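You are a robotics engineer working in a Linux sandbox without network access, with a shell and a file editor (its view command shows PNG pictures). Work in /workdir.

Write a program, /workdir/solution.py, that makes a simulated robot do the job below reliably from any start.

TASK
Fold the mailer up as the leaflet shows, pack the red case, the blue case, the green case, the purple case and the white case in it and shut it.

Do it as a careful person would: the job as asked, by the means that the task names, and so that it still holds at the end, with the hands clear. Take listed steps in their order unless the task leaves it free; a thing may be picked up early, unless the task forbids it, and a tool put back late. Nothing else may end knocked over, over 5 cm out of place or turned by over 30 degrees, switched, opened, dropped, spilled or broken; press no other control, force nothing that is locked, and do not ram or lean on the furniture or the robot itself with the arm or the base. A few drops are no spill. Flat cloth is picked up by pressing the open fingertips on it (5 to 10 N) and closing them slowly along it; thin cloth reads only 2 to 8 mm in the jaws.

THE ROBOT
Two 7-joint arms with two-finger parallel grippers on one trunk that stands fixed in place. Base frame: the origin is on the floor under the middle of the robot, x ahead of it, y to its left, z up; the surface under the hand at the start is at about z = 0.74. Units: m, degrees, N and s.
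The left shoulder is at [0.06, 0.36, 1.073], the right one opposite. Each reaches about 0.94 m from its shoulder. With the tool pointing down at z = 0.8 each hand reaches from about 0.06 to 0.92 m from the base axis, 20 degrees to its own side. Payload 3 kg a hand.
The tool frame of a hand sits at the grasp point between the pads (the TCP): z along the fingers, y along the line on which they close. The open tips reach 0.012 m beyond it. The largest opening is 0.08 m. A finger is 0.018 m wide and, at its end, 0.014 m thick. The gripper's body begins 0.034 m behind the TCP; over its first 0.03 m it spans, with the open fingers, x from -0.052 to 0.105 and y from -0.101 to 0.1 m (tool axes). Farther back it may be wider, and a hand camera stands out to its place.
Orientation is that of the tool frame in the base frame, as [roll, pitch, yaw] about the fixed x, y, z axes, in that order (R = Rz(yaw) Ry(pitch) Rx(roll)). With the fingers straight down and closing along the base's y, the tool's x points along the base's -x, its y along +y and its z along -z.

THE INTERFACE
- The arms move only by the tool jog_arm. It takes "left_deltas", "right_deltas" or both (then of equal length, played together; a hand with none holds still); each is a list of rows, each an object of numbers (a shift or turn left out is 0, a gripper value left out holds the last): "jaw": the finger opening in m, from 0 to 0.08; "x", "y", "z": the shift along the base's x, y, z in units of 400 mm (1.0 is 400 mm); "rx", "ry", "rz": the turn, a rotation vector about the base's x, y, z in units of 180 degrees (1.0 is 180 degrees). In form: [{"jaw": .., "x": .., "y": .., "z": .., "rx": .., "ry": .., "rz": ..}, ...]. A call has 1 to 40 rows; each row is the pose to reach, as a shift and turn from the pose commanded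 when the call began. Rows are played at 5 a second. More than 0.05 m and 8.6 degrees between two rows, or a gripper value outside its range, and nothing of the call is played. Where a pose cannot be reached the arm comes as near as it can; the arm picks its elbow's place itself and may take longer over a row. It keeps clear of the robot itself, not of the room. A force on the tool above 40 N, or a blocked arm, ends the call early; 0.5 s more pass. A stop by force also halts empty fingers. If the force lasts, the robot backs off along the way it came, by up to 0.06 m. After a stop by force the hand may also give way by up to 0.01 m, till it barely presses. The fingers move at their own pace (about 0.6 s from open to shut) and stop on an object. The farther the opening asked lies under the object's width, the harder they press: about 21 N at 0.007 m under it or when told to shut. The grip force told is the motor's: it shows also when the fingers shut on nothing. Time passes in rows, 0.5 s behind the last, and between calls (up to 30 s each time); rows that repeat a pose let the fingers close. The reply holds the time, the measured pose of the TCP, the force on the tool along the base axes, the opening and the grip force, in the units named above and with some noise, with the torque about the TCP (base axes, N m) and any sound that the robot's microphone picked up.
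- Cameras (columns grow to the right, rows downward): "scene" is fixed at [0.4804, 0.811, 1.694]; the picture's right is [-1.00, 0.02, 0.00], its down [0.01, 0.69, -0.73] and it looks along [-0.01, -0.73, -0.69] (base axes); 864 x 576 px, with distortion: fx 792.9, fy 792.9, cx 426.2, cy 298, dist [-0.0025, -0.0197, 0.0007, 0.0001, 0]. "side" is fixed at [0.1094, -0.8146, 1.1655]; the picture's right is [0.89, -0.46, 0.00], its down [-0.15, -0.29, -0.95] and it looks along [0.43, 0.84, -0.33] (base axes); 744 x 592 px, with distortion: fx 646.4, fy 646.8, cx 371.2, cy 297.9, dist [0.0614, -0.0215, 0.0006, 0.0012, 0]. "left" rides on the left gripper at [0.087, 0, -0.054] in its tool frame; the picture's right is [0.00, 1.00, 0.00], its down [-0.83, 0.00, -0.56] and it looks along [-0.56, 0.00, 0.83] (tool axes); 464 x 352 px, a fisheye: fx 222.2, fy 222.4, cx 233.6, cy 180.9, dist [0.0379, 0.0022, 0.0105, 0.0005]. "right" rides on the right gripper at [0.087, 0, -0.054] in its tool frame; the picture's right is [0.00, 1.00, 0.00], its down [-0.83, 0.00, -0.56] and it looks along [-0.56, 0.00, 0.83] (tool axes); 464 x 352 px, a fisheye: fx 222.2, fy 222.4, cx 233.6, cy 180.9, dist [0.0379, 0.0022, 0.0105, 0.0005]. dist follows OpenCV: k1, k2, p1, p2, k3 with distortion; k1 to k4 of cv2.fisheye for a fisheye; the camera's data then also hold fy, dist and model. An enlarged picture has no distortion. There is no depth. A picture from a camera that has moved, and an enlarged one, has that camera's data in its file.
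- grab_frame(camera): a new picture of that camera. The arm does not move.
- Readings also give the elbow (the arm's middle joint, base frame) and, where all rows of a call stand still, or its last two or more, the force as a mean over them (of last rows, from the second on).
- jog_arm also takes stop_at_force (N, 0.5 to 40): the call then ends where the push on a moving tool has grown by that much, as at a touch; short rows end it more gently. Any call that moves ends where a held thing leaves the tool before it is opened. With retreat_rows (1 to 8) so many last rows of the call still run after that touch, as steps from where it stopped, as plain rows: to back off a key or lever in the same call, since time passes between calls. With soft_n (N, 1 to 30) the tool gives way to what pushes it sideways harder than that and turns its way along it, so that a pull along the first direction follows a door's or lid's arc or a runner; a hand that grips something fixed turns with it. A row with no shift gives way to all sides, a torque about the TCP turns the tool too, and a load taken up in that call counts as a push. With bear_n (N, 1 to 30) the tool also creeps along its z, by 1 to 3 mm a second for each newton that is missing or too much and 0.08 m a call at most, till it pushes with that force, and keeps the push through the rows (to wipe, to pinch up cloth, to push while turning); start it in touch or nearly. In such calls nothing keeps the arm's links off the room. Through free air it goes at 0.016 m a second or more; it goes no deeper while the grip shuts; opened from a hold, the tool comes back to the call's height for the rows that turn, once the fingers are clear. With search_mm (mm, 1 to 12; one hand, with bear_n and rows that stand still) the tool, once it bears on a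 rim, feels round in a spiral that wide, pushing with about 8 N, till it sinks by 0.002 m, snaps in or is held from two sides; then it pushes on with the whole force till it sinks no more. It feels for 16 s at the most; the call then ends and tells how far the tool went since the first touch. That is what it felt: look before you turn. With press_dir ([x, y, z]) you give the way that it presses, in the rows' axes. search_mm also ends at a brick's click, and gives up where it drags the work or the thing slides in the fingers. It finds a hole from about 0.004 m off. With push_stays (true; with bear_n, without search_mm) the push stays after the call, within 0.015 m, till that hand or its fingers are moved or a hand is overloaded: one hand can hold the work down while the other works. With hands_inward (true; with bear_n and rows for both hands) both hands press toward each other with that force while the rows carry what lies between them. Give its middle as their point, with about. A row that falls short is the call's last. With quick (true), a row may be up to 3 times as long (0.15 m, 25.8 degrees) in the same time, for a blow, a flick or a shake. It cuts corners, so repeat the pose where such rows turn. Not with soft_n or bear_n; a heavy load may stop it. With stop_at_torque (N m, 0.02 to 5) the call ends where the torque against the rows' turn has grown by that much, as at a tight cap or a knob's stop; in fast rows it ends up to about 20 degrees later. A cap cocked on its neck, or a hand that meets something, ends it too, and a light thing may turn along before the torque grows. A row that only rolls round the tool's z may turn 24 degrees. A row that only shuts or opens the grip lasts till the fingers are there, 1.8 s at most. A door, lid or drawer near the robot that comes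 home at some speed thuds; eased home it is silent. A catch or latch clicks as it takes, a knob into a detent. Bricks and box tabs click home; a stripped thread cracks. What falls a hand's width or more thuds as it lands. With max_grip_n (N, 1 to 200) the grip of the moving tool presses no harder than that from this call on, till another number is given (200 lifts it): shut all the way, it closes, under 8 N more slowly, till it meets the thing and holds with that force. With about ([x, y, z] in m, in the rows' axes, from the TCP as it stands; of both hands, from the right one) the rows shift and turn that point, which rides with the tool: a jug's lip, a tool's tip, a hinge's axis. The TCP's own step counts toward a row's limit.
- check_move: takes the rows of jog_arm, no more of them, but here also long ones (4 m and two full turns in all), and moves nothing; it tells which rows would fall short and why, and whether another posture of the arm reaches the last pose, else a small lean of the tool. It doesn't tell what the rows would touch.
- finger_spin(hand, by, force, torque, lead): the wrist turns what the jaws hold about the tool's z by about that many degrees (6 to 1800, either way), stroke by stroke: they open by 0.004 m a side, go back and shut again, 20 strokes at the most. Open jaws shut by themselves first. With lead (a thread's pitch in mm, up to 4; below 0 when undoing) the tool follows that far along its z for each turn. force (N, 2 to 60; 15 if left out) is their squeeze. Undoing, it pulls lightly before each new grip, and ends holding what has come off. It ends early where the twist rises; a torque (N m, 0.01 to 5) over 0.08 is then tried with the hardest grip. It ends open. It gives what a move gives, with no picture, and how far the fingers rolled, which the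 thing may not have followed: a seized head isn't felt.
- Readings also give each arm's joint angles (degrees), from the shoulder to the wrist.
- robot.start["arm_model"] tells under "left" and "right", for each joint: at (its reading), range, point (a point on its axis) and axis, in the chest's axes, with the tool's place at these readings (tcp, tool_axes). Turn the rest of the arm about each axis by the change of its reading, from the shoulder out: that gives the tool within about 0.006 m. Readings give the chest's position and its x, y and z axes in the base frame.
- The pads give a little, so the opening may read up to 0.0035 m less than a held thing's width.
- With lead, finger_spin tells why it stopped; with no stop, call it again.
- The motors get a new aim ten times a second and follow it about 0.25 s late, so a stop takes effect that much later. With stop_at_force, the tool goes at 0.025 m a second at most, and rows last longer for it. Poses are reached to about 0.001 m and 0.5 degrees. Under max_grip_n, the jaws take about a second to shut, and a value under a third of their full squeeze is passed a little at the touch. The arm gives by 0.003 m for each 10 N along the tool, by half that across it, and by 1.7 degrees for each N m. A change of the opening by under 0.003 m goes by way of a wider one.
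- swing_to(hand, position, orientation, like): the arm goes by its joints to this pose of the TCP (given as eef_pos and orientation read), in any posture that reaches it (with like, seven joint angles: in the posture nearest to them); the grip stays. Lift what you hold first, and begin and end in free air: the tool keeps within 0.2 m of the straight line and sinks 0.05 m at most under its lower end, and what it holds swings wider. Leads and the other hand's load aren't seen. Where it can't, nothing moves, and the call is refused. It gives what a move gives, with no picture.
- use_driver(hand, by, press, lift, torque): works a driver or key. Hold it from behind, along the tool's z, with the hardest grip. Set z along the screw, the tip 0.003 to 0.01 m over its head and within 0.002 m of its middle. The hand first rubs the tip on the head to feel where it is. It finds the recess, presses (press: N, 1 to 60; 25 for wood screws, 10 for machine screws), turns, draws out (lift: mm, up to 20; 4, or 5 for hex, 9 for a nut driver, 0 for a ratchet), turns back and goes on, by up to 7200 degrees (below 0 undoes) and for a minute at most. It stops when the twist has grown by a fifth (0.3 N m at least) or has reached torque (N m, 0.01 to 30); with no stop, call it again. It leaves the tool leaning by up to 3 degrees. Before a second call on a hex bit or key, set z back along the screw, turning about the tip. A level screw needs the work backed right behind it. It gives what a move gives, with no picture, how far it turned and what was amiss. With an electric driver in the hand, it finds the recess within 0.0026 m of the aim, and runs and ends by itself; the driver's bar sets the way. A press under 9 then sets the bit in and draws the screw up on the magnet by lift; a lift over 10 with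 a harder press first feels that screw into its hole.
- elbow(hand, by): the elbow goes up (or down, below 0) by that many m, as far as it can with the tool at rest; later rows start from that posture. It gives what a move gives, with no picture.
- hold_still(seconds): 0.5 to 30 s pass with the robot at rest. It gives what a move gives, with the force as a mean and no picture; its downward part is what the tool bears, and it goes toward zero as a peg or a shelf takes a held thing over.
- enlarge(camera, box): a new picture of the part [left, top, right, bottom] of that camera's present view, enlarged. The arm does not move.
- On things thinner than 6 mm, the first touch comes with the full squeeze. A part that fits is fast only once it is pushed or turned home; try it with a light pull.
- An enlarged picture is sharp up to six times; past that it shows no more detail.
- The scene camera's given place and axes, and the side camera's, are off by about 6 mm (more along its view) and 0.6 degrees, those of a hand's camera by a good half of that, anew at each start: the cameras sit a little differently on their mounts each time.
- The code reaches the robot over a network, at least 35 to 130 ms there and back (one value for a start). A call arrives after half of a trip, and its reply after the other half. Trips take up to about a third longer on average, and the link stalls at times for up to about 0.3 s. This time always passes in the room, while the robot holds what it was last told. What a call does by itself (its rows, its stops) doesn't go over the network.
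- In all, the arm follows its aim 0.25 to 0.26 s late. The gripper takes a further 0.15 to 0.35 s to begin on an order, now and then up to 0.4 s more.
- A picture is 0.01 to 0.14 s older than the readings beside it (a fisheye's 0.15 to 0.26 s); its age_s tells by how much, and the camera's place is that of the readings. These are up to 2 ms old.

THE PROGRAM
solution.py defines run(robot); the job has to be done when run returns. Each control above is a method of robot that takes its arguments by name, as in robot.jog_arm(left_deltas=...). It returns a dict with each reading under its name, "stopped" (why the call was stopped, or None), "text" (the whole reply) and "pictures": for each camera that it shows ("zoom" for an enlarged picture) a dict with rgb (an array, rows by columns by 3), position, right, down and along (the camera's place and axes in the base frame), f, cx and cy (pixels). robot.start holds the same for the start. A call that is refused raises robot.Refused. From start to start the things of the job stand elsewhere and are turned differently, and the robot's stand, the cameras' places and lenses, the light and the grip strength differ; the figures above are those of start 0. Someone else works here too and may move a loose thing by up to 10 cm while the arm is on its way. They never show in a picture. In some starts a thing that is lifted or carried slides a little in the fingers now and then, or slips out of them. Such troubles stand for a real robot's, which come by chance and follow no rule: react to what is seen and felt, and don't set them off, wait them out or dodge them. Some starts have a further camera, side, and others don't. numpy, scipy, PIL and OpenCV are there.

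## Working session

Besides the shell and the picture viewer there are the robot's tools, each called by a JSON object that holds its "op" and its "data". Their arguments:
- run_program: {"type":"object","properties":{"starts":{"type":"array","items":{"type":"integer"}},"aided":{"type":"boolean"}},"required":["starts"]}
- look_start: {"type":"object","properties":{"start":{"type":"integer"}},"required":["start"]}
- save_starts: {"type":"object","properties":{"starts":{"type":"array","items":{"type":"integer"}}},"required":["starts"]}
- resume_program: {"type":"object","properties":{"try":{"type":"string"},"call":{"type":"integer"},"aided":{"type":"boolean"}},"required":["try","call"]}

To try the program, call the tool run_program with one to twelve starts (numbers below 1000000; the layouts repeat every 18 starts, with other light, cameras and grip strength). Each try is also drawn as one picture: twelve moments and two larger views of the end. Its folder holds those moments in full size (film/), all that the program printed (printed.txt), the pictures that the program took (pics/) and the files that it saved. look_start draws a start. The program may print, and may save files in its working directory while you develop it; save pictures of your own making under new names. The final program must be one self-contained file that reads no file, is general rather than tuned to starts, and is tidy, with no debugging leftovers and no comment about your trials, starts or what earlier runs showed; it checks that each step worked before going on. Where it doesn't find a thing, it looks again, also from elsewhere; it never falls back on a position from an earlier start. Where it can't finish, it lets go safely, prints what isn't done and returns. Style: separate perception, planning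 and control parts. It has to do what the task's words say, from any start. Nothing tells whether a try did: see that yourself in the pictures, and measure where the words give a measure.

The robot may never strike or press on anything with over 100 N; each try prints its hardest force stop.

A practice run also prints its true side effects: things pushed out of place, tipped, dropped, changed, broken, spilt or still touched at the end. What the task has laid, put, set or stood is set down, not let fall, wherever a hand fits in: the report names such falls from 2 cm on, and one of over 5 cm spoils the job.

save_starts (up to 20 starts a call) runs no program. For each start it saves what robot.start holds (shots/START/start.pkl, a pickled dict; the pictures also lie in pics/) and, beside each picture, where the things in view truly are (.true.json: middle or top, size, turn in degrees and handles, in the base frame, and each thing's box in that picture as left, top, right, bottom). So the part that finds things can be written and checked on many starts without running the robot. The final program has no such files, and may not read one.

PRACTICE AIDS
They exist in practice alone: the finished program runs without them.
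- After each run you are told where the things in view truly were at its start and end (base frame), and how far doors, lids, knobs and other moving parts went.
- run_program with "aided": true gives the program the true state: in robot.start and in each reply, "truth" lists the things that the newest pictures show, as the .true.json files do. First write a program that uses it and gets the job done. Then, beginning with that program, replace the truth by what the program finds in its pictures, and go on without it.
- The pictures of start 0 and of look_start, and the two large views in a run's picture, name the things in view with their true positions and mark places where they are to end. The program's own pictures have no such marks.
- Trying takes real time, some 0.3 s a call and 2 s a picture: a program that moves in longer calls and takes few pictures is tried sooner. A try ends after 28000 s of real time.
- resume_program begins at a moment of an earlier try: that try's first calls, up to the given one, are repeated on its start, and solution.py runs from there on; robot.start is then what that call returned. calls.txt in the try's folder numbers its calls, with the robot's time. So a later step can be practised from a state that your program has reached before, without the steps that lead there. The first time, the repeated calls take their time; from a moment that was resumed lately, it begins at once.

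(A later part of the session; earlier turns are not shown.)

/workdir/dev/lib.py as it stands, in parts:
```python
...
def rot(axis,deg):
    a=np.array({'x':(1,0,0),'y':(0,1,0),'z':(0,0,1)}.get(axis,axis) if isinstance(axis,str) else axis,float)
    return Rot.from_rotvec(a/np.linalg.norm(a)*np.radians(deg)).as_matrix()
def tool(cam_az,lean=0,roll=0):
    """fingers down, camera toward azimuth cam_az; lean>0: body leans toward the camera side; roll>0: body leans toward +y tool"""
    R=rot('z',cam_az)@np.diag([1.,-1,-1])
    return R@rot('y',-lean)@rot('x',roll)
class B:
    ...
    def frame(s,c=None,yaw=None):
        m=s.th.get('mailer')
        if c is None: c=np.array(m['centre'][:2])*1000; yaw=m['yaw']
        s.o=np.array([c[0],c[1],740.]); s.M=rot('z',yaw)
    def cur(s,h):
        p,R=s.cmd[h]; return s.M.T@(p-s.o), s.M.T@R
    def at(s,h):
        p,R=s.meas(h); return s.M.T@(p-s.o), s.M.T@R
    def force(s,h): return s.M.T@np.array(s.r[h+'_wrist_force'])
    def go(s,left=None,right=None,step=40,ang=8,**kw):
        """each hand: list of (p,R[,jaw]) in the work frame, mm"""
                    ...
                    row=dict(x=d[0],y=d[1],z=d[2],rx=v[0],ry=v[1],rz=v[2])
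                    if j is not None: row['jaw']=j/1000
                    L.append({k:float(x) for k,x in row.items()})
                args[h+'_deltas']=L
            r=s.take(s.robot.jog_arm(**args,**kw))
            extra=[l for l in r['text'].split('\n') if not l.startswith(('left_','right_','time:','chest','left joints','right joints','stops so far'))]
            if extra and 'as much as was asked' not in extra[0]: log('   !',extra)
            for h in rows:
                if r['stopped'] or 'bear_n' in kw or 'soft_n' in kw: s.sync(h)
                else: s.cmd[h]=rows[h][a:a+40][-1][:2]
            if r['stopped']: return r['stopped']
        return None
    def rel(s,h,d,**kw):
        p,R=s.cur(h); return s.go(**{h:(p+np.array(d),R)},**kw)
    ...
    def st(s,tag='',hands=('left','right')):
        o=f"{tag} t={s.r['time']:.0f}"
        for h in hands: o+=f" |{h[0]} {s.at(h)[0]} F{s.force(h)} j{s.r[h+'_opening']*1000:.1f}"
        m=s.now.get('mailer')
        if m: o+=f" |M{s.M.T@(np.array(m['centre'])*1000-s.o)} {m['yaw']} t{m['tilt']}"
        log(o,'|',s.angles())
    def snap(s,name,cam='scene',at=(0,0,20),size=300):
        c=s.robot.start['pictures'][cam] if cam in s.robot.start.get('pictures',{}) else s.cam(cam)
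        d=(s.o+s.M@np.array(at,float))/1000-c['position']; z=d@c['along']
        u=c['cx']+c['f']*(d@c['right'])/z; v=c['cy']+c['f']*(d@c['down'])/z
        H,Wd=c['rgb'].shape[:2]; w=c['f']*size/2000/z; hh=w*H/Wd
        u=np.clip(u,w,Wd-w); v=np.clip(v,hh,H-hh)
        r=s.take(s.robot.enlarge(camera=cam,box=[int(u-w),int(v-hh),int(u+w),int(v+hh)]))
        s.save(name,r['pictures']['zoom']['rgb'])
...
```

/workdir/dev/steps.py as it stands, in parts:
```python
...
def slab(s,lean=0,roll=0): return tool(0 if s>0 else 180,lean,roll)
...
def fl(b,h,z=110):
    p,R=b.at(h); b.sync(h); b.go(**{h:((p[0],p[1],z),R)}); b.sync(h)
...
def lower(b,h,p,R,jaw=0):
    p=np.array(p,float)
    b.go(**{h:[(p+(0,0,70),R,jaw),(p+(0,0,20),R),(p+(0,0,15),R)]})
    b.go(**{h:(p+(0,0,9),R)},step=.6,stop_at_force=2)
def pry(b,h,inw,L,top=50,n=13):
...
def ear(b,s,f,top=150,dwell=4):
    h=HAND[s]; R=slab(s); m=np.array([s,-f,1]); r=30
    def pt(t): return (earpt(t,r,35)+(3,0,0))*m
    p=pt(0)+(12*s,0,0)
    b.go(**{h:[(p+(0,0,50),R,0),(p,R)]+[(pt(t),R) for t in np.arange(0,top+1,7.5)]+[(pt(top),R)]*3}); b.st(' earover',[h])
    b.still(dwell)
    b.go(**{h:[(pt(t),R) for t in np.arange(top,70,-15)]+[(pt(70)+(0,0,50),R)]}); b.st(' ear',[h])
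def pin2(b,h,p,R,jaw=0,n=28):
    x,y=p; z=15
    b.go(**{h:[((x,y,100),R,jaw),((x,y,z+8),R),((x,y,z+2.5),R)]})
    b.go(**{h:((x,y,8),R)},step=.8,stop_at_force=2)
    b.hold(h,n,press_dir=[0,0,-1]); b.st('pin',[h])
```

View /workdir/v/m.png

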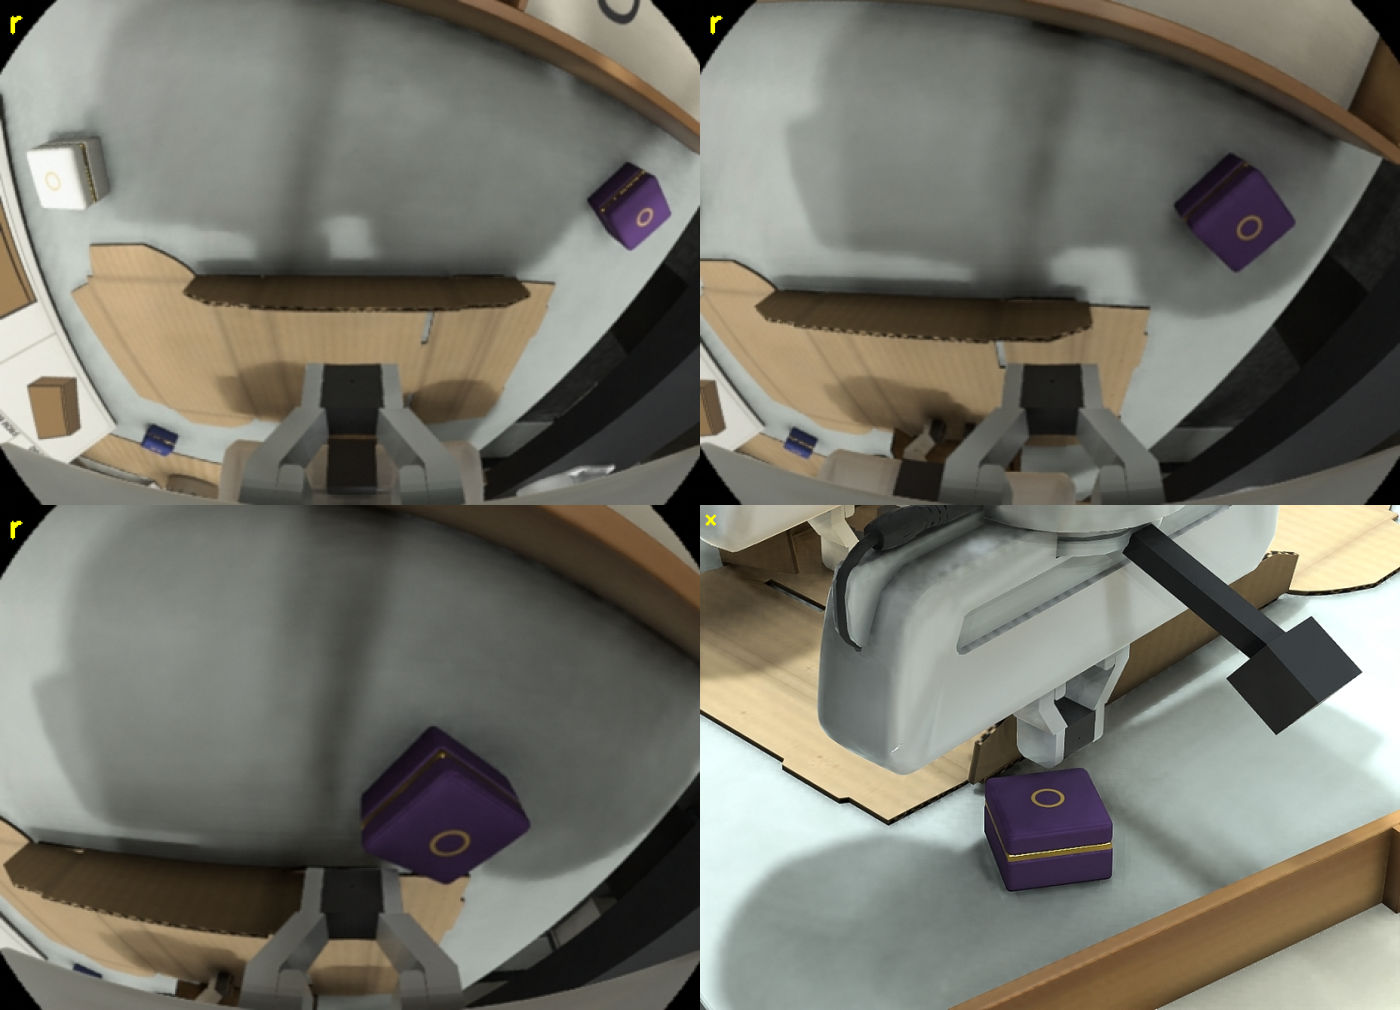

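```bash
cd /workdir && sed -i 's/earpt(t,r,35)/earpt(t,r,41)/' dev/steps.py && cat > dev/e13.py <<'E'
def run(robot):
    b=B(robot); b.frame(); b.st('start')
    ear(b,1,-1); ear(b,1,1)
    fl(b,'left'); b.frame()
    b.go(right=[((100,-100,130),slab(1)),((0,-150,130),tool(-90))],left=((-50,85,110),slab(-1),80))
    lower(b,'right',(-50,-153,0),tool(-90)); b.st('low')
    pin2(b,'left',(-50,85),slab(-1),80,28)
    c=pry(b,'right',(0,1,0),82,top=20,n=11)
    R=tool(-90); x=b.cur('right')[0][0]
    def P(yf,zt): return ((x,yf-9.2,zt+12.2),R)
    for yf,zt in ((-120,38),(-105,48),(-95,52)):
        b.go(right=[P(yf,zt)],step=3); b.st('raise',['right'])
    b.snap('up','side',(0,-40,40),350)
    b.go(right=[P(-120,56),P(-140,110)],step=15); b.st('rel',['right'])
    b.snap('rel','side',(0,-40,40),350)
    R=slab(1); x=68; J=50
    def Q(yi,zt,j=J): return ((x,yi-j/2,zt+12.2),R,j)
    b.go(right=[Q(-160,110),Q(-160,30)]); b.st('slab',['right'])
    for yi,zt in ((-135,32),(-110,48),(-85,56),(-70,60),(-55,60),(-42,56),(-32,48),(-28,42)):
        b.go(right=[Q(yi,zt)],step=3); b.st('push',['right'])
        if yi in(-70,-42,-28): b.snap('push%d'%yi,'side',(30,-40,40),250)
E
./mk dev/steps.py dev/e13.py
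```

```text
(no output)
```

{"op": "resume_program", "data": {"try": "018_start4", "call": 56, "aided": true}}

```text
start 4: the program ran to its end; ended at 224 s after 36 calls; force stops 0; side effects: parcel is still touched; parcel lid is still touched; parcel right front ear is still touched; picture: runs/020_start4/film.png
truly, at the start (base frame, m): mailer middle [0.547, 0.011, 0.741], turned -76.0 degrees; red case middle [0.559, 0.287, 0.753], turned -109.0 degrees; mailer inside top [0.549, 0.012, 0.743], turned -76.0 degrees; blue case middle [0.748, 0.236, 0.753], turned 63.0 degrees; green case middle [0.633, 0.238, 0.753], turned -141.0 degrees; purple case middle [0.435, -0.18, 0.753], turned -25.0 degrees; white case middle [0.752, -0.123, 0.753], turned 8.0 degrees; mailer right back ear middle [0.647, -0.083, 0.741], turned to 0.0 degrees (shut 90.0, open 0.0); mailer right side middle [0.575, -0.101, 0.741], turned to 0.0 degrees (shut 90.0, open 0.0); mailer right lid wing middle [0.716, -0.056, 0.741], turned to 0.0 degrees (shut 90.0, open 0.0); wooden cloth tray middle [0.564, -0.32, 0.76], turned -90.0 degrees; mailer right front ear middle [0.501, -0.118, 0.741], turned to 0.0 degrees (shut 90.0, open 0.0); mailer back wall middle [0.621, 0.029, 0.741], turned to -0.0 degrees (shut 90.0, open 0.0); mailer lid middle [0.689, 0.045, 0.741], turned to -0.0 degrees (shut 90.0, open 0.0); casting flask middle [0.734, 0.48, 0.816], turned 90.0 degrees; mailer lid flap middle [0.752, 0.061, 0.741], turned to 0.0 degrees (shut 90.0, open 0.0)
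truly, at the end (base frame, m): mailer middle [0.558, 0.01, 0.741], turned -76.0 degrees; red case middle [0.559, 0.287, 0.753], turned -109.0 degrees; mailer inside top [0.56, 0.011, 0.743], turned -76.0 degrees; blue case middle [0.748, 0.236, 0.753], turned 63.0 degrees; green case middle [0.633, 0.238, 0.753], turned -141.0 degrees; purple case middle [0.481, -0.154, 0.753], turned -21.0 degrees; white case middle [0.752, -0.123, 0.753], turned 8.0 degrees; mailer left back ear middle [0.591, 0.101, 0.764], turned to 89.2 degrees (shut 90.0, open 0.0); mailer right front ear middle [0.533, -0.073, 0.759], turned to 113.8 degrees (shut 90.0, open 0.0); mailer back wall middle [0.631, 0.028, 0.741], turned to 0.1 degrees (shut 90.0, open 0.0); mailer front wall middle [0.485, -0.007, 0.742], turned to 0.0 degrees (shut 90.0, open 0.0); mailer lid middle [0.699, 0.044, 0.741], turned to -0.1 degrees (shut 90.0, open 0.0); mailer wall top middle [0.463, -0.013, 0.742], turned to -0.1 degrees (shut 90.0, open 0.0); mailer left lid wing middle [0.677, 0.147, 0.742], turned to 0.2 degrees (shut 90.0, open 0.0); mailer inner wall middle [0.443, -0.018, 0.742], turned to 0.0 degrees (shut 90.0, open 0.0); mailer right side middle [0.58, -0.083, 0.76], turned to 91.4 degrees (shut 90.0, open 0.0)
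truly, parts that move: mailer right back ear turns from 90 (shut) to 0 (open) degrees: 0 at the start, -1 to 148.1 on the way, 86.2 at the end; mailer right side turns from 90 (shut) to 0 (open) degrees: 0 at the start, 0 to 91.4 on the way, 91.4 at the end; mailer right lid wing turns from 90 (shut) to 0 (open) degrees: 0 at the start, 0 to 0 on the way, -0 at the end; mailer right front ear turns from 90 (shut) to 0 (open) degrees: 0 at the start, -1 to 148 on the way, 113.8 at the end; mailer back wall turns from 90 (shut) to 0 (open) degrees: -0 at the start, -0 to 0.1 on the way, 0.1 at the end; mailer lid turns from 90 (shut) to 0 (open) degrees: -0 at the start, -0.1 to -0 on the way, -0.1 at the end; mailer lid flap turns from 90 (shut) to 0 (open) degrees: 0 at the start, 0 to 0 on the way, 0 at the end; mailer left side turns from 90 (shut) to 0 (open) degrees: 76.4 at the start, 76.4 to 76.4 on the way, 76.4 at the end
```

```bash
cd /workdir && ./show
```

```text
/workdir/runs/020_start4
start t=149 |l [-56.1   0.3  15. ] F[-6.4 -2.6 17.5] j19.7 |r [129.8   0.  110.2] F[ 0.4  0.2 -0.3] j0.0 |M[0. 0. 1.] -76.0 t0 | lbe=89 lfe=94 ls=76 rbe=-1 rfe=-1 rs=81
 earover t=155 |r [ 77.3 -43.2  41. ] F[-0.7 -0.7  0.1] j0.0 |M[ 1.  -0.2  1. ] -76.0 t0 | lbe=89 lfe=94 ls=76 rfe=148 rs=78
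 ear t=162 |r [ 82.9 -79.8  90.4] F[-0.6  0.1 -0.2] j0.0 |M[ 1.  -0.2  1. ] -76.0 t0 | lbe=89 lfe=94 ls=76 rfe=86 rs=77
 earover t=169 |r [77.3 42.2 41.2] F[ 0.3  0.7 -0.2] j0.0 |M[ 1.  -0.2  1. ] -76.0 t0 | lbe=89 lfe=94 ls=76 rbe=148 rfe=86 rs=79
 ear t=176 |r [83.2 78.  91.4] F[ 0.4  0.  -0.1] j0.0 |M[1.2 0.7 1. ] -76.0 t0 | lbe=89 lfe=94 ls=76 rbe=86 rs=78
low t=185 |l [-49.9  86.1 112.1] F[-0.1 -0.5  0.5] j80.0 |r [ -50.2 -152.4   12.4] F[-0.5 -1.  -0.6] j0.0 |M[0. 0. 1.] -76.0 t0 | lbe=89 lfe=94 ls=76
pin t=190 |l [-49.4  86.3  15. ] F[-6.2 -5.8 26.2] j79.8 |M[0.2 1.  1. ] -76.0 t0 | lbe=89 lfe=94 ls=76
 push t=196 |r [ -50.5 -143.2   12.8] F[  0.4 -11.    2.7] j0.0 |M[1.  3.9 1. ] -76.0 t0 | lbe=89 lfe=94 ls=76
 pre 3.9410644369818613
 rise t=199 |r [ -50.3 -138.4   39.5] F[-0.7 -5.5 -0.2] j0.0 |M[1.9 3.6 1. ] -76.0 t0 | fw=11 iw=7 lbe=89 lfe=94 ls=76 wt=8
raise t=201 |r [ -50.1 -130.    51.1] F[-0.8 -1.6  0.2] j0.0 |M[1.9 3.6 1. ] -76.0 t0 | lbe=89 lfe=94 ls=76
   ! ['right hand out of reach, approached as far as the arm can: row 2 (row 2: the arm would meet the other arm; short by 0.004 m and 0.0 degrees)']
raise t=202 |r [ -50.1 -130.2   51. ] F[-0.   0.3 -1.1] j0.0 |M[1.9 3.6 1. ] -76.0 t0 | lbe=89 lfe=94 ls=76
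   ! ['right hand out of reach, approached as far as the arm can: row 2 (row 2: the arm would meet the other arm; short by 0.006 m and 0.0 degrees)']
raise t=203 |r [ -50.2 -130.2   51. ] F[ 0.2 -0.7  0.4] j0.0 |M[1.9 3.6 1. ] -76.0 t0 | lbe=89 lfe=94 ls=76
rel t=205 |r [ -50.  -174.1  108.8] F[-0.8  0.3 -0.1] j0.0 |M[1.9 3.6 1. ] -76.0 t0 | lbe=89 lfe=94 ls=76 rbe=86
slab t=208 |r [  68.6 -210.5   30.6] F[-0.3  0.2 -0.2] j49.5 |M[1.9 3.6 1. ] -76.0 t0 | lbe=89 ls=76 rbe=86
push t=211 |r [  67.7 -186.5   30.6] F[ 0.6  0.3 -0.7] j49.5 |M[1.9 3.6 1. ] -76.0 t0 | lbe=89 ls=76 rbe=86 rfe=86
push t=214 |r [  68.8 -161.1   46.8] F[1.1 1.  0.2] j49.5 |M[1.9 3.6 1. ] -76.0 t0 | lbe=89 ls=76 rfe=86
push t=216 |r [  67.8 -135.3   54.8] F[0.8 0.2 0.1] j49.5 |M[1.9 3.6 1. ] -76.0 t0 | lbe=89 ls=76 rfe=86
push t=218 |r [  68.1 -121.3   59.3] F[ 0.8 -0.7  0.2] j49.5 |M[1.9 3.6 1. ] -76.0 t0 | lbe=89 ls=76 rfe=86
push t=220 |r [  68.3 -106.8   59. ] F[-0.  -0.1  0.2] j49.5 |M[1.9 3.6 1. ] -76.0 t0 | lbe=89 ls=76 rfe=86
push t=221 |r [ 69.1 -93.1  54.9] F[-0.  -0.2 -0.3] j49.5 |M[1.9 3.6 1. ] -76.0 t0 | lbe=89 ls=76 rfe=86
push t=223 |r [ 66.8 -82.8  50.5] F[-3.8 -0.5  5.2] j49.7 |M[1.9 3.6 1. ] -76.0 t0 | lbe=89 rfe=100 rs=82
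push t=224 |r [ 64.1 -76.9  46.9] F[-6.5  2.5 10. ] j50.0 |M[1.9 3.6 1. ] -76.0 t0 | lbe=89 rfe=114 rs=91
```

View /workdir/v/m.png

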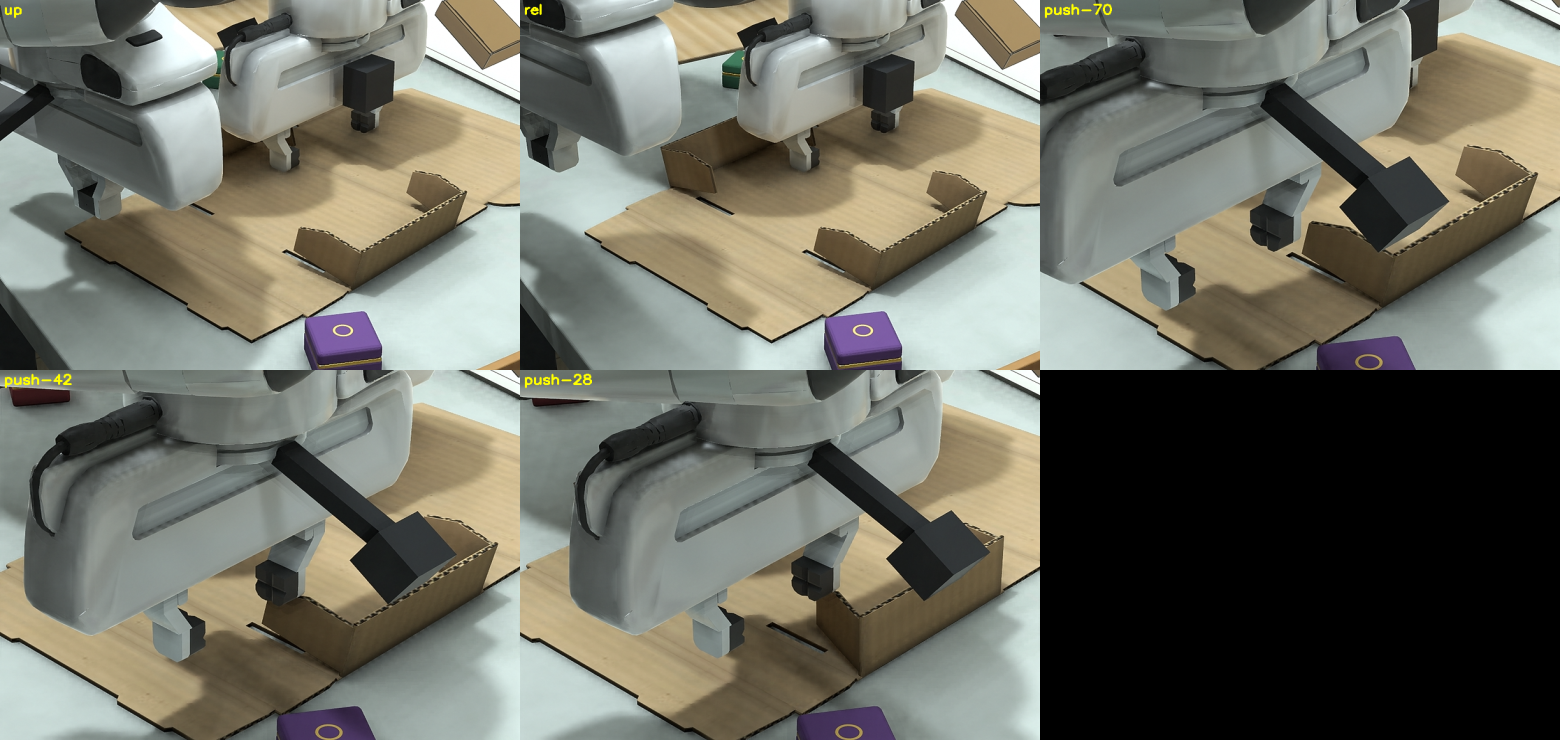

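```bash
cd /workdir && python3 - <<'E'
s=open('dev/lib.py').read()
s=s.replace("if r['stopped'] or 'bear_n' in kw","if 'out of reach' in r['text']: r['stopped']=r['stopped'] or 'reach'\n                if r['stopped'] or 'bear_n' in kw")
open('dev/lib.py','w').write(s)
E
cat >> dev/steps.py <<'E'
class Edge:
    """poses of a hand whose two fingertips' front faces work on an edge; u = advance along inw from E, z = tip height"""
    def __init__(s,E,inw,J,cam_in=False,first=1):
        s.E=np.array([E[0],E[1],0.]); s.n=np.array([inw[0],inw[1],0.]); s.t=np.cross([0,0,1.],s.n)*first; s.J=J; s.S=J+26
        az=np.degrees(np.arctan2(s.n[1],s.n[0])); s.R0=tool(az if cam_in else az+180); s.first=first
    def pose(s,uA,zA,uB=None,zB=None,lean=0):
        uB=uA if uB is None else uB; zB=zA if zB is None else zB
        up=np.array([0,0,1.]); side=np.cross(up,s.n)
        Q=rot('z',-s.first*np.degrees(np.arcsin((uA-uB)/s.S)))@rot(s.n,s.first*np.degrees(np.arcsin((zA-zB)/s.S)))@rot(side,-lean)
        mid=s.E+s.n*(uA+uB)/2+up*(zA+zB)/2
        return (mid+Q@(-9.2*s.n+12.2*up),Q@s.R0,s.J)
def gait(b,h,e,L,n=9,lift=10,lead=4):
    p,R,J=e.pose(-5,0,-5-lead,0); lower(b,h,p*(1,1,0),R,J); z0=b.cur(h)[0][2]-12.2; b.st('low',[h])
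    u=-5; d=7
    for k in range(5):
        u+=d; b.go(**{h:[e.pose(u,.3,u-lead,.3)]*3},step=1.2)
        f=-b.force(h)@e.n
        if f>n-1.5: break
        d=min((n-f)/2.2,4)
    b.st(' push u=%.1f'%u,[h]); pre=(b.cur(h)[0]-b.at(h)[0])@e.n
    adv=lambda z: L-np.sqrt(L*L-z*z)
    b.go(**{h:[e.pose(u+adv(z),z,u+adv(z)-lead,.8) for z in np.arange(1,lift+.1,1)]}); b.st(' lifted',[h])
    u1=u+adv(lift)
    b.go(**{h:[e.pose(u1,lift,u1+k,.8) for k in np.arange(-lead,.1,1)]+[e.pose(u1-k,lift,u1,.8) for k in np.arange(1,lead+.1,1)]}); b.st(' swapped',[h])
    b.go(**{h:[e.pose(u1-lead,z,u1,.8) for z in np.linspace(lift,.8,4)]+[e.pose(u1-k,.8,u1,.8) for k in (2,0)]}); b.st(' both',[h])
    return u,pre
E
cat > dev/e15.py <<'E'
def run(robot):
    b=B(robot); b.frame(); b.st('start')
    e=Edge((0,-135.5),(0,1),36)
    p,R,J=e.pose(-5,100)
    b.go(right=[((100,-100,130),slab(1)),(p,R,J)],left=((-50,85,110),slab(-1),80))
    pin2(b,'left',(-50,85),slab(-1),80,28)
    u,pre=gait(b,'right',e,76,lift=12)
    b.snap('gait','side',(0,-110,20),200)
    for du,z in ((3,8),(6,16),(11,24),(17,31),(25,38),(35,44)):
        b.go(right=[e.pose(u+du,z)],step=2); b.st('raise',['right'])
    b.snap('up','side',(0,-60,40),300)
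E
./mk dev/steps.py dev/e15.py; sed -n 56,66p runs/020_start4/calls.txt
```

```text
56 148.8 s jog_arm
57 155.3 s jog_arm
58 159.9 s hold_still
59 162.2 s jog_arm
60 169.0 s jog_arm
61 173.6 s hold_still
62 175.8 s jog_arm
63 177.0 s jog_arm
64 181.0 s jog_arm
65 182.6 s jog_arm
66 184.7 s jog_arm
```

{"op": "resume_program", "data": {"try": "020_start4", "call": 63, "aided": true}}

```text
start 4: the program ran to its end; ended at 214 s after 22 calls; force stops 0; side effects: parcel is still touched; parcel inner is still touched; parcel lid is still touched; picture: runs/021_start4/film.png
truly, at the start (base frame, m): mailer middle [0.547, 0.011, 0.741], turned -76.0 degrees; red case middle [0.559, 0.287, 0.753], turned -109.0 degrees; mailer inside top [0.549, 0.012, 0.743], turned -76.0 degrees; blue case middle [0.748, 0.236, 0.753], turned 63.0 degrees; green case middle [0.633, 0.238, 0.753], turned -141.0 degrees; purple case middle [0.435, -0.18, 0.753], turned -25.0 degrees; white case middle [0.752, -0.123, 0.753], turned 8.0 degrees; mailer right back ear middle [0.647, -0.083, 0.741], turned to 0.0 degrees (shut 90.0, open 0.0); mailer right side middle [0.575, -0.101, 0.741], turned to 0.0 degrees (shut 90.0, open 0.0); mailer right lid wing middle [0.716, -0.056, 0.741], turned to 0.0 degrees (shut 90.0, open 0.0); wooden cloth tray middle [0.564, -0.32, 0.76], turned -90.0 degrees; mailer right front ear middle [0.501, -0.118, 0.741], turned to 0.0 degrees (shut 90.0, open 0.0); mailer back wall middle [0.621, 0.029, 0.741], turned to -0.0 degrees (shut 90.0, open 0.0); mailer lid middle [0.689, 0.045, 0.741], turned to -0.0 degrees (shut 90.0, open 0.0); casting flask middle [0.734, 0.48, 0.816], turned 90.0 degrees; mailer lid flap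 middle [0.752, 0.061, 0.741], turned to 0.0 degrees (shut 90.0, open 0.0)
truly, at the end (base frame, m): mailer middle [0.56, 0.01, 0.741], turned -76.0 degrees; red case middle [0.559, 0.287, 0.753], turned -109.0 degrees; mailer inside top [0.562, 0.01, 0.743], turned -76.0 degrees; blue case middle [0.748, 0.236, 0.753], turned 63.0 degrees; green case middle [0.633, 0.238, 0.753], turned -141.0 degrees; purple case middle [0.481, -0.154, 0.753], turned -21.0 degrees; white case middle [0.752, -0.123, 0.753], turned 8.0 degrees; mailer inner wall middle [0.464, -0.013, 0.775], turned to 13.2 degrees (shut 90.0, open 0.0); mailer wall top middle [0.469, -0.012, 0.754], turned to 51.4 degrees (shut 90.0, open 0.0); mailer left back ear middle [0.593, 0.101, 0.764], turned to 89.2 degrees (shut 90.0, open 0.0); mailer back wall middle [0.633, 0.028, 0.741], turned to 0.2 degrees (shut 90.0, open 0.0); mailer front wall middle [0.487, -0.008, 0.746], turned to 15.0 degrees (shut 90.0, open 0.0); mailer lid middle [0.701, 0.045, 0.741], turned to -0.1 degrees (shut 90.0, open 0.0); mailer left lid wing middle [0.678, 0.147, 0.741], turned to 0.1 degrees (shut 90.0, open 0.0); mailer left side middle [0.536, 0.108, 0.76], turned to 76.4 degrees (shut 90.0, open 0.0); mailer right front ear middle [0.525, -0.079, 0.764], turned to 85.4 degrees (shut 90.0, open 0.0)
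truly, parts that move: mailer right back ear turns from 90 (shut) to 0 (open) degrees: 0 at the start, -1 to 147.8 on the way, 85.8 at the end; mailer right side turns from 90 (shut) to 0 (open) degrees: 0 at the start, 0 to 80.7 on the way, 77.2 at the end; mailer right lid wing turns from 90 (shut) to 0 (open) degrees: 0 at the start, 0 to 0 on the way, -0 at the end; mailer right front ear turns from 90 (shut) to 0 (open) degrees: 0 at the start, -1 to 148 on the way, 85.4 at the end; mailer back wall turns from 90 (shut) to 0 (open) degrees: -0 at the start, -0 to 0.2 on the way, 0.2 at the end; mailer lid turns from 90 (shut) to 0 (open) degrees: -0 at the start, -0.1 to -0 on the way, -0.1 at the end; mailer lid flap turns from 90 (shut) to 0 (open) degrees: 0 at the start, 0 to 0 on the way, 0 at the end; mailer left side turns from 90 (shut) to 0 (open) degrees: 76.4 at the start, 76.4 to 76.4 on the way, 76.4 at the end
```

```bash
cd /workdir && ./show
```

```text
/workdir/runs/021_start4
start t=177 |l [-58.   -0.5  98.6] F[-0.9  0.8 -1.3] j20.0 |r [82.9 78.9 91.1] F[-0.3 -0.  -0.5] j0.1 |M[0. 0. 1.] -76.0 t0 | lbe=89 lfe=94 ls=76 rbe=86 rs=77
pin t=186 |l [-47.8  86.1  14.9] F[-7.1 -6.4 27.3] j79.8 |M[1.5 1.7 1. ] -76.0 t0 | lbe=89 ls=76 rbe=86
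low t=190 |r [  -1.3 -151.    12.5] F[ 1.5 -1.1  1.8] j35.9 |M[1.5 1.7 1. ] -76.0 t0 | lbe=89 ls=76 rfe=86
 push u=8.4 t=197 |r [  -0.7 -141.6   12.2] F[ 1.4 -9.5  1.3] j35.9 |M[1.9 3.6 1. ] -77.0 t0 | lbe=89 ls=76 rfe=85
 lifted t=200 |r [   1.  -140.5   18. ] F[-0.4 -6.4 -0.2] j35.9 |M[1.9 3.6 1. ] -77.0 t0 | fw=5 iw=2 lbe=89 ls=76 rfe=85 wt=3
 swapped t=202 |r [   2.6 -140.    18.3] F[ 2.4 -7.4  0.7] j36.4 |M[2.2 4.6 1. ] -76.0 t0 | fw=5 iw=2 lbe=89 ls=76 rfe=85 wt=3
 both t=204 |r [   0.5 -138.8   12.4] F[  2.2 -12.6   3.1] j36.3 |M[2.2 4.6 1. ] -76.0 t0 | fw=5 iw=2 lbe=89 ls=76 rfe=85 wt=3
raise t=206 |r [   0.5 -137.5   18.3] F[  1.9 -10.8   1.9] j36.3 |M[2.2 4.6 1. ] -76.0 t0 | fw=7 iw=4 lbe=89 ls=76 rfe=85 wt=5
raise t=207 |r [   0.7 -134.    28. ] F[  2.2 -12.1   2.2] j36.3 |M[2.4 5.6 1. ] -76.0 t0 | fw=10 iw=9 lbe=89 ls=76 rfe=85 wt=10
raise t=209 |r [   0.6 -129.8   35.3] F[  3.5 -12.4   4.2] j36.3 |M[2.4 5.6 1. ] -76.0 t0 | fw=11 iw=14 lbe=89 ls=76 rfe=85 wt=15
raise t=210 |r [   0.6 -121.5   43.4] F[ 3.4 -8.4  3.2] j36.3 |M[2.4 5.6 1. ] -76.0 t0 | fw=10 iw=14 lbe=89 ls=76 rfe=85 wt=33
raise t=212 |r [   0.6 -113.2   50.2] F[ 2.8 -4.4  1.4] j36.3 |M[2.4 5.6 1. ] -76.0 t0 | fw=14 iw=13 lbe=89 ls=76 rfe=85 wt=42
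   ! ['right hand out of reach, approached as far as the arm can: row 6 (row 6: the arm would meet the other arm; short by 0.004 m and 0.0 degrees)']
raise t=214 |r [   0.5 -105.9   53.6] F[ 1.3 -4.4  0. ] j36.1 |M[2.4 5.6 1. ] -76.0 t0 | fw=15 iw=13 lbe=89 ls=76 rfe=85 wt=51
```

View /workdir/v/m.png

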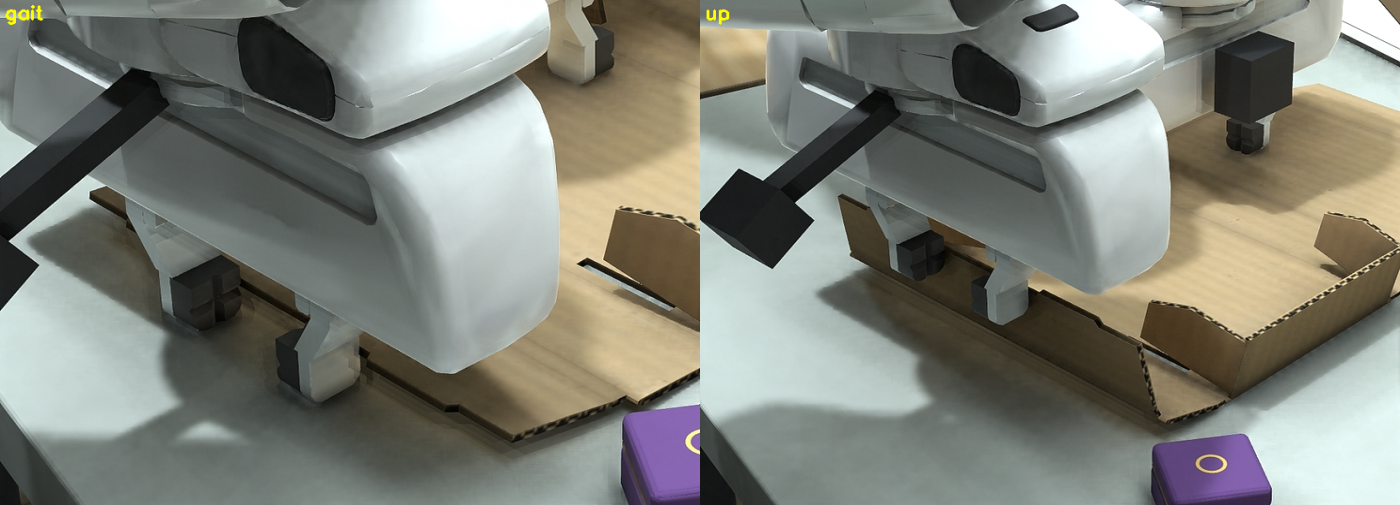

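```bash
cd /workdir && cat > dev/e15.py <<'E'
def run(robot):
    b=B(robot); b.frame(); b.st('start')
    e=Edge((0,-135.5),(0,1),36)
    p,R,J=e.pose(-5,100)
    b.go(right=[((100,-100,130),slab(1)),(p,R,J)],left=((-50,85,110),slab(-1),80))
    pin2(b,'left',(-50,85),slab(-1),80,28)
    u,pre=gait(b,'right',e,76,n=8,lift=12)
    L=78; ov=11
    def P(ph):
        a=np.radians(ph); lam=np.clip((ph-9)*1.0,0,25); l=np.radians(lam); pr=u-np.interp(ph,[9,25,50],[0,3,4])
        return e.pose(pr+L-L*np.cos(a)+ov*np.sin(l),1+L*np.sin(a)-ov*np.cos(l),lean=lam)
    last=9
    for ph in (15,22,30,40,50,60,70):
        b.go(right=[P(t) for t in np.linspace(last,ph,5)[1:]]); b.st('raise',['right']); last=ph
    b.snap('up','side',(0,-60,40),300)
    b.go(right=[P(t) for t in (60,50,40)]); b.rel('right',(0,-40,10)); b.rel('right',(0,0,50)); b.st('rel',['right'])
    b.snap('rel','side',(0,-60,40),300)
E
./mk dev/steps.py dev/e15.py
```

```text
(no output)
```

{"op": "resume_program", "data": {"try": "020_start4", "call": 63, "aided": true}}

```text
start 4: the program ran to its end; ended at 217 s after 25 calls; force stops 0; side effects: parcel is still touched; parcel lid is still touched; picture: runs/022_start4/film.png
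truly, at the start (base frame, m): mailer middle [0.547, 0.011, 0.741], turned -76.0 degrees; red case middle [0.559, 0.287, 0.753], turned -109.0 degrees; mailer inside top [0.549, 0.012, 0.743], turned -76.0 degrees; blue case middle [0.748, 0.236, 0.753], turned 63.0 degrees; green case middle [0.633, 0.238, 0.753], turned -141.0 degrees; purple case middle [0.435, -0.18, 0.753], turned -25.0 degrees; white case middle [0.752, -0.123, 0.753], turned 8.0 degrees; mailer right back ear middle [0.647, -0.083, 0.741], turned to 0.0 degrees (shut 90.0, open 0.0); mailer right side middle [0.575, -0.101, 0.741], turned to 0.0 degrees (shut 90.0, open 0.0); mailer right lid wing middle [0.716, -0.056, 0.741], turned to 0.0 degrees (shut 90.0, open 0.0); wooden cloth tray middle [0.564, -0.32, 0.76], turned -90.0 degrees; mailer right front ear middle [0.501, -0.118, 0.741], turned to 0.0 degrees (shut 90.0, open 0.0); mailer back wall middle [0.621, 0.029, 0.741], turned to -0.0 degrees (shut 90.0, open 0.0); mailer lid middle [0.689, 0.045, 0.741], turned to -0.0 degrees (shut 90.0, open 0.0); casting flask middle [0.734, 0.48, 0.816], turned 90.0 degrees; mailer lid flap middle [0.752, 0.061, 0.741], turned to 0.0 degrees (shut 90.0, open 0.0)
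truly, at the end (base frame, m): mailer middle [0.559, 0.01, 0.741], turned -76.0 degrees; red case middle [0.559, 0.287, 0.753], turned -109.0 degrees; mailer inside top [0.56, 0.01, 0.743], turned -76.0 degrees; blue case middle [0.748, 0.236, 0.753], turned 63.0 degrees; green case middle [0.633, 0.238, 0.753], turned -141.0 degrees; purple case middle [0.481, -0.154, 0.753], turned -21.0 degrees; white case middle [0.752, -0.123, 0.753], turned 8.0 degrees; mailer left back ear middle [0.591, 0.101, 0.764], turned to 89.2 degrees (shut 90.0, open 0.0); mailer back wall middle [0.632, 0.028, 0.741], turned to 0.2 degrees (shut 90.0, open 0.0); mailer lid middle [0.7, 0.045, 0.741], turned to -0.1 degrees (shut 90.0, open 0.0); mailer left lid wing middle [0.677, 0.148, 0.741], turned to 0.1 degrees (shut 90.0, open 0.0); mailer inner wall middle [0.452, -0.017, 0.773], turned to 1.4 degrees (shut 90.0, open 0.0); mailer left side middle [0.534, 0.108, 0.76], turned to 76.4 degrees (shut 90.0, open 0.0); mailer wall top middle [0.469, -0.012, 0.761], turned to 1.4 degrees (shut 90.0, open 0.0); mailer right back ear middle [0.631, -0.055, 0.764], turned to 85.8 degrees (shut 90.0, open 0.0); mailer front wall middle [0.488, -0.008, 0.751], turned to 29.3 degrees (shut 90.0, open 0.0)
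truly, parts that move: mailer right back ear turns from 90 (shut) to 0 (open) degrees: 0 at the start, 0 to 85.8 on the way, 85.8 at the end; mailer right side turns from 90 (shut) to 0 (open) degrees: 0 at the start, 0 to 77.2 on the way, 77.2 at the end; mailer right lid wing turns from 90 (shut) to 0 (open) degrees: 0 at the start, 0 to 0 on the way, -0 at the end; mailer right front ear turns from 90 (shut) to 0 (open) degrees: 0 at the start, 0 to 85.5 on the way, 85.4 at the end; mailer back wall turns from 90 (shut) to 0 (open) degrees: -0 at the start, -0 to 0.2 on the way, 0.2 at the end; mailer lid turns from 90 (shut) to 0 (open) degrees: -0 at the start, -0.1 to -0 on the way, -0.1 at the end; mailer lid flap turns from 90 (shut) to 0 (open) degrees: 0 at the start, 0 to 0 on the way, 0 at the end; mailer left side turns from 90 (shut) to 0 (open) degrees: 76.4 at the start, 76.4 to 76.4 on the way, 76.4 at the end
```

```bash
cd /workdir && ./show; tail -1 runs/022*/calls.txt
```

```text
/workdir/runs/022_start4
start t=177 |l [-58.   -0.5  98.6] F[-0.9  0.8 -1.3] j20.0 |r [82.9 78.9 91.1] F[-0.3 -0.  -0.5] j0.1 |M[0. 0. 1.] -76.0 t0 | lbe=89 lfe=94 ls=76 rbe=86 rs=77
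pin t=186 |l [-48.   86.1  14.9] F[-7.3 -6.5 27.4] j79.8 |M[0.2 1.  1. ] -76.0 t0 | lbe=89 ls=76 rbe=86
low t=190 |r [  -1.7 -151.5   12.3] F[-0.5  0.  -0.3] j36.2 |M[0.2 1.  1. ] -76.0 t0 | lbe=89 ls=76 rfe=86
 push u=6.0 t=195 |r [  -0.2 -143.    12.6] F[ 2.2 -8.3  3.4] j35.8 |M[0.5 1.9 1. ] -77.0 t0 | lbe=89 ls=76 rfe=86
 lifted t=198 |r [   2.  -141.2   17.9] F[ 1.2 -6.   2.6] j35.8 |M[1.7 2.7 1. ] -76.0 t0 | fw=5 iw=2 lbe=89 ls=76 rfe=85 wt=3
 swapped t=201 |r [   3.6 -141.2   17.9] F[ 1.8 -4.6  0.8] j36.3 |M[1.9 3.6 1. ] -76.0 t0 | fw=5 iw=2 lbe=89 ls=76 rfe=85 wt=3
 both t=202 |r [   1.5 -139.6   12.5] F[ 2.  -9.2  1.8] j36.1 |M[1.9 3.6 1. ] -76.0 t0 | fw=5 iw=2 lbe=89 ls=76 rfe=85 wt=3
raise t=204 |r [   1.5 -137.9   21.2] F[ 1.6 -3.6 -0.3] j36.4 |M[1.9 3.6 1. ] -76.0 t0 | fw=10 iw=4 lbe=89 ls=76 rfe=85 wt=6
raise t=205 |r [   0.3 -135.6   29. ] F[ 0.7 -2.2 -0.7] j36.4 |M[1.9 3.6 2. ] -76.0 t0 | fw=14 iw=6 lbe=89 ls=76 rfe=85 wt=8
raise t=207 |r [   0.8 -131.1   38.3] F[-1.3 -3.4 -0.9] j36.1 |M[2.2 4.6 1. ] -76.0 t0 | fw=19 iw=9 lbe=89 ls=76 rfe=85 wt=10
raise t=208 |r [   0.2 -123.7   48.1] F[ 0.7 -3.1 -0.3] j36.3 |M[2.2 4.6 1. ] -76.0 t0 | fw=29 iw=9 lbe=89 ls=76 rfe=85 wt=10
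raise t=209 |r [   0.8 -114.8   57.5] F[ 0.3 -2.9 -0.3] j36.0 |M[2.2 4.6 1. ] -76.0 t0 | fw=39 iw=9 lbe=89 ls=76 rfe=85 wt=10
raise t=211 |r [   0.6 -103.6   65.8] F[-0.4 -2.3 -0.5] j35.6 |M[2.2 4.6 1. ] -76.0 t0 | fw=51 iw=7 lbe=89 ls=76 rfe=85 wt=9
raise t=212 |r [  0.7 -91.3  71.4] F[-0.4 -1.7  0. ] j35.6 |M[2.2 4.6 1. ] -76.0 t0 | fw=63 iw=6 lbe=89 lfe=94 ls=76 wt=8
rel t=217 |r [   0.7 -163.1  107.7] F[ 0.8 -0.9  0.4] j35.9 |M[2.2 4.6 1. ] -76.0 t0 | fw=29 iw=1 lbe=89 ls=76 rbe=86 wt=1

88 216.7 s enlarge
```

View /workdir/v/m.png

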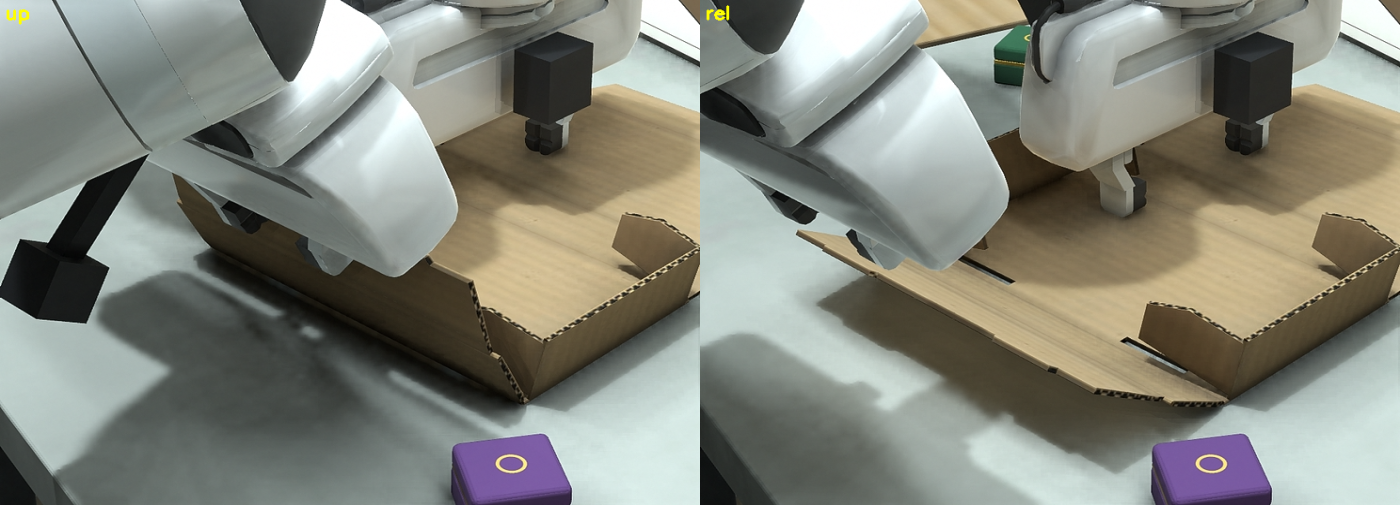

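```bash
cd /workdir && cat > dev/e16.py <<'E'
def run(robot):
    b=B(robot); b.frame(); b.st('start'); x=62
    def T(y,z,J=30,rho=12):
        Q=rot('x',rho); return (np.array([x,y,z])+Q@np.array([0,-J/2-13,12.2]),Q@slab(1),J)
    def arc(c,r,ph): return c[0]-r*np.cos(np.radians(ph)),c[1]+r*np.sin(np.radians(ph))
    b.go(right=[T(-140,100),T(-140,32)]); b.st('slab',['right'])
    for W in ([arc((-56.5,1.4),66,p) for p in range(28,61,4)],[arc((-56.5,1.4),66,p) for p in range(64,89,4)],
              [arc((-54,38),29,p) for p in range(90,131,10)],[arc((-54,38),29,p) for p in range(140,161,10)]+[(-22,46)],[(-20,42)]):
        b.go(right=[T(*w) for w in W]); b.st('push',['right']); b.snap('p','side',(50,-50,40),200)
    for z in (36,28,20):
        b.go(right=[T(-19,z,rho=np.interp(z,[20,42],[0,12]))],step=2); b.st('down',['right'])
    b.snap('p','side',(50,-50,40),200)
E
./mk dev/steps.py dev/e16.py
```

```text
(no output)
```

{"op": "resume_program", "data": {"try": "022_start4", "call": 88, "aided": true}}

```text
start 4: the program ran to its end; ended at 235 s after 16 calls; force stops 3, the hardest at 46 N; side effects: parcel is still touched; parcel inner is still touched; picture: runs/023_start4/film.png
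truly, at the start (base frame, m): mailer middle [0.547, 0.011, 0.741], turned -76.0 degrees; red case middle [0.559, 0.287, 0.753], turned -109.0 degrees; mailer inside top [0.549, 0.012, 0.743], turned -76.0 degrees; blue case middle [0.748, 0.236, 0.753], turned 63.0 degrees; green case middle [0.633, 0.238, 0.753], turned -141.0 degrees; purple case middle [0.435, -0.18, 0.753], turned -25.0 degrees; white case middle [0.752, -0.123, 0.753], turned 8.0 degrees; mailer right back ear middle [0.647, -0.083, 0.741], turned to 0.0 degrees (shut 90.0, open 0.0); mailer right side middle [0.575, -0.101, 0.741], turned to 0.0 degrees (shut 90.0, open 0.0); mailer right lid wing middle [0.716, -0.056, 0.741], turned to 0.0 degrees (shut 90.0, open 0.0); wooden cloth tray middle [0.564, -0.32, 0.76], turned -90.0 degrees; mailer right front ear middle [0.501, -0.118, 0.741], turned to 0.0 degrees (shut 90.0, open 0.0); mailer back wall middle [0.621, 0.029, 0.741], turned to -0.0 degrees (shut 90.0, open 0.0); mailer lid middle [0.689, 0.045, 0.741], turned to -0.0 degrees (shut 90.0, open 0.0); casting flask middle [0.734, 0.48, 0.816], turned 90.0 degrees; mailer lid flap middle [0.752, 0.061, 0.741], turned to 0.0 degrees (shut 90.0, open 0.0)
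truly, at the end (base frame, m): mailer middle [0.584, 0.021, 0.741], turned -68.0 degrees; red case middle [0.559, 0.287, 0.753], turned -109.0 degrees; mailer inside top [0.586, 0.022, 0.743], turned -68.0 degrees; blue case middle [0.748, 0.236, 0.753], turned 63.0 degrees; green case middle [0.633, 0.238, 0.753], turned -141.0 degrees; purple case middle [0.481, -0.154, 0.753], turned -21.0 degrees; white case middle [0.752, -0.123, 0.753], turned 8.0 degrees; mailer back wall middle [0.654, 0.05, 0.741], turned to 0.0 degrees (shut 90.0, open 0.0); mailer left back ear middle [0.601, 0.12, 0.767], turned to 89.0 degrees (shut 90.0, open 0.0); mailer right front ear middle [0.574, -0.074, 0.767], turned to 110.2 degrees (shut 90.0, open 0.0); mailer wall top middle [0.537, 0.002, 0.781], turned to 15.2 degrees (shut 90.0, open 0.0); mailer inner wall middle [0.546, 0.006, 0.801], turned to 2.8 degrees (shut 90.0, open 0.0); mailer front wall middle [0.534, 0.001, 0.76], turned to 97.5 degrees (shut 90.0, open 0.0); mailer lid middle [0.718, 0.077, 0.742], turned to 0.0 degrees (shut 90.0, open 0.0); mailer left side middle [0.544, 0.118, 0.759], turned to 66.5 degrees (shut 90.0, open 0.0); mailer right side middle [0.624, -0.075, 0.759], turned to 66.3 degrees (shut 90.0, open 0.0)
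truly, parts that move: mailer right back ear turns from 90 (shut) to 0 (open) degrees: 0 at the start, 0 to 85.8 on the way, 85.8 at the end; mailer right side turns from 90 (shut) to 0 (open) degrees: 0 at the start, 0 to 77.2 on the way, 66.3 at the end; mailer right lid wing turns from 90 (shut) to 0 (open) degrees: 0 at the start, 0 to 0 on the way, -0 at the end; mailer right front ear turns from 90 (shut) to 0 (open) degrees: 0 at the start, 0 to 148.1 on the way, 110.2 at the end; mailer back wall turns from 90 (shut) to 0 (open) degrees: -0 at the start, -0 to 0.2 on the way, 0 at the end; mailer lid turns from 90 (shut) to 0 (open) degrees: -0 at the start, -0.1 to -0 on the way, 0 at the end; mailer lid flap turns from 90 (shut) to 0 (open) degrees: 0 at the start, 0 to 0 on the way, 0 at the end; mailer left side turns from 90 (shut) to 0 (open) degrees: 76.4 at the start, 66.5 to 76.4 on the way, 66.5 at the end
```

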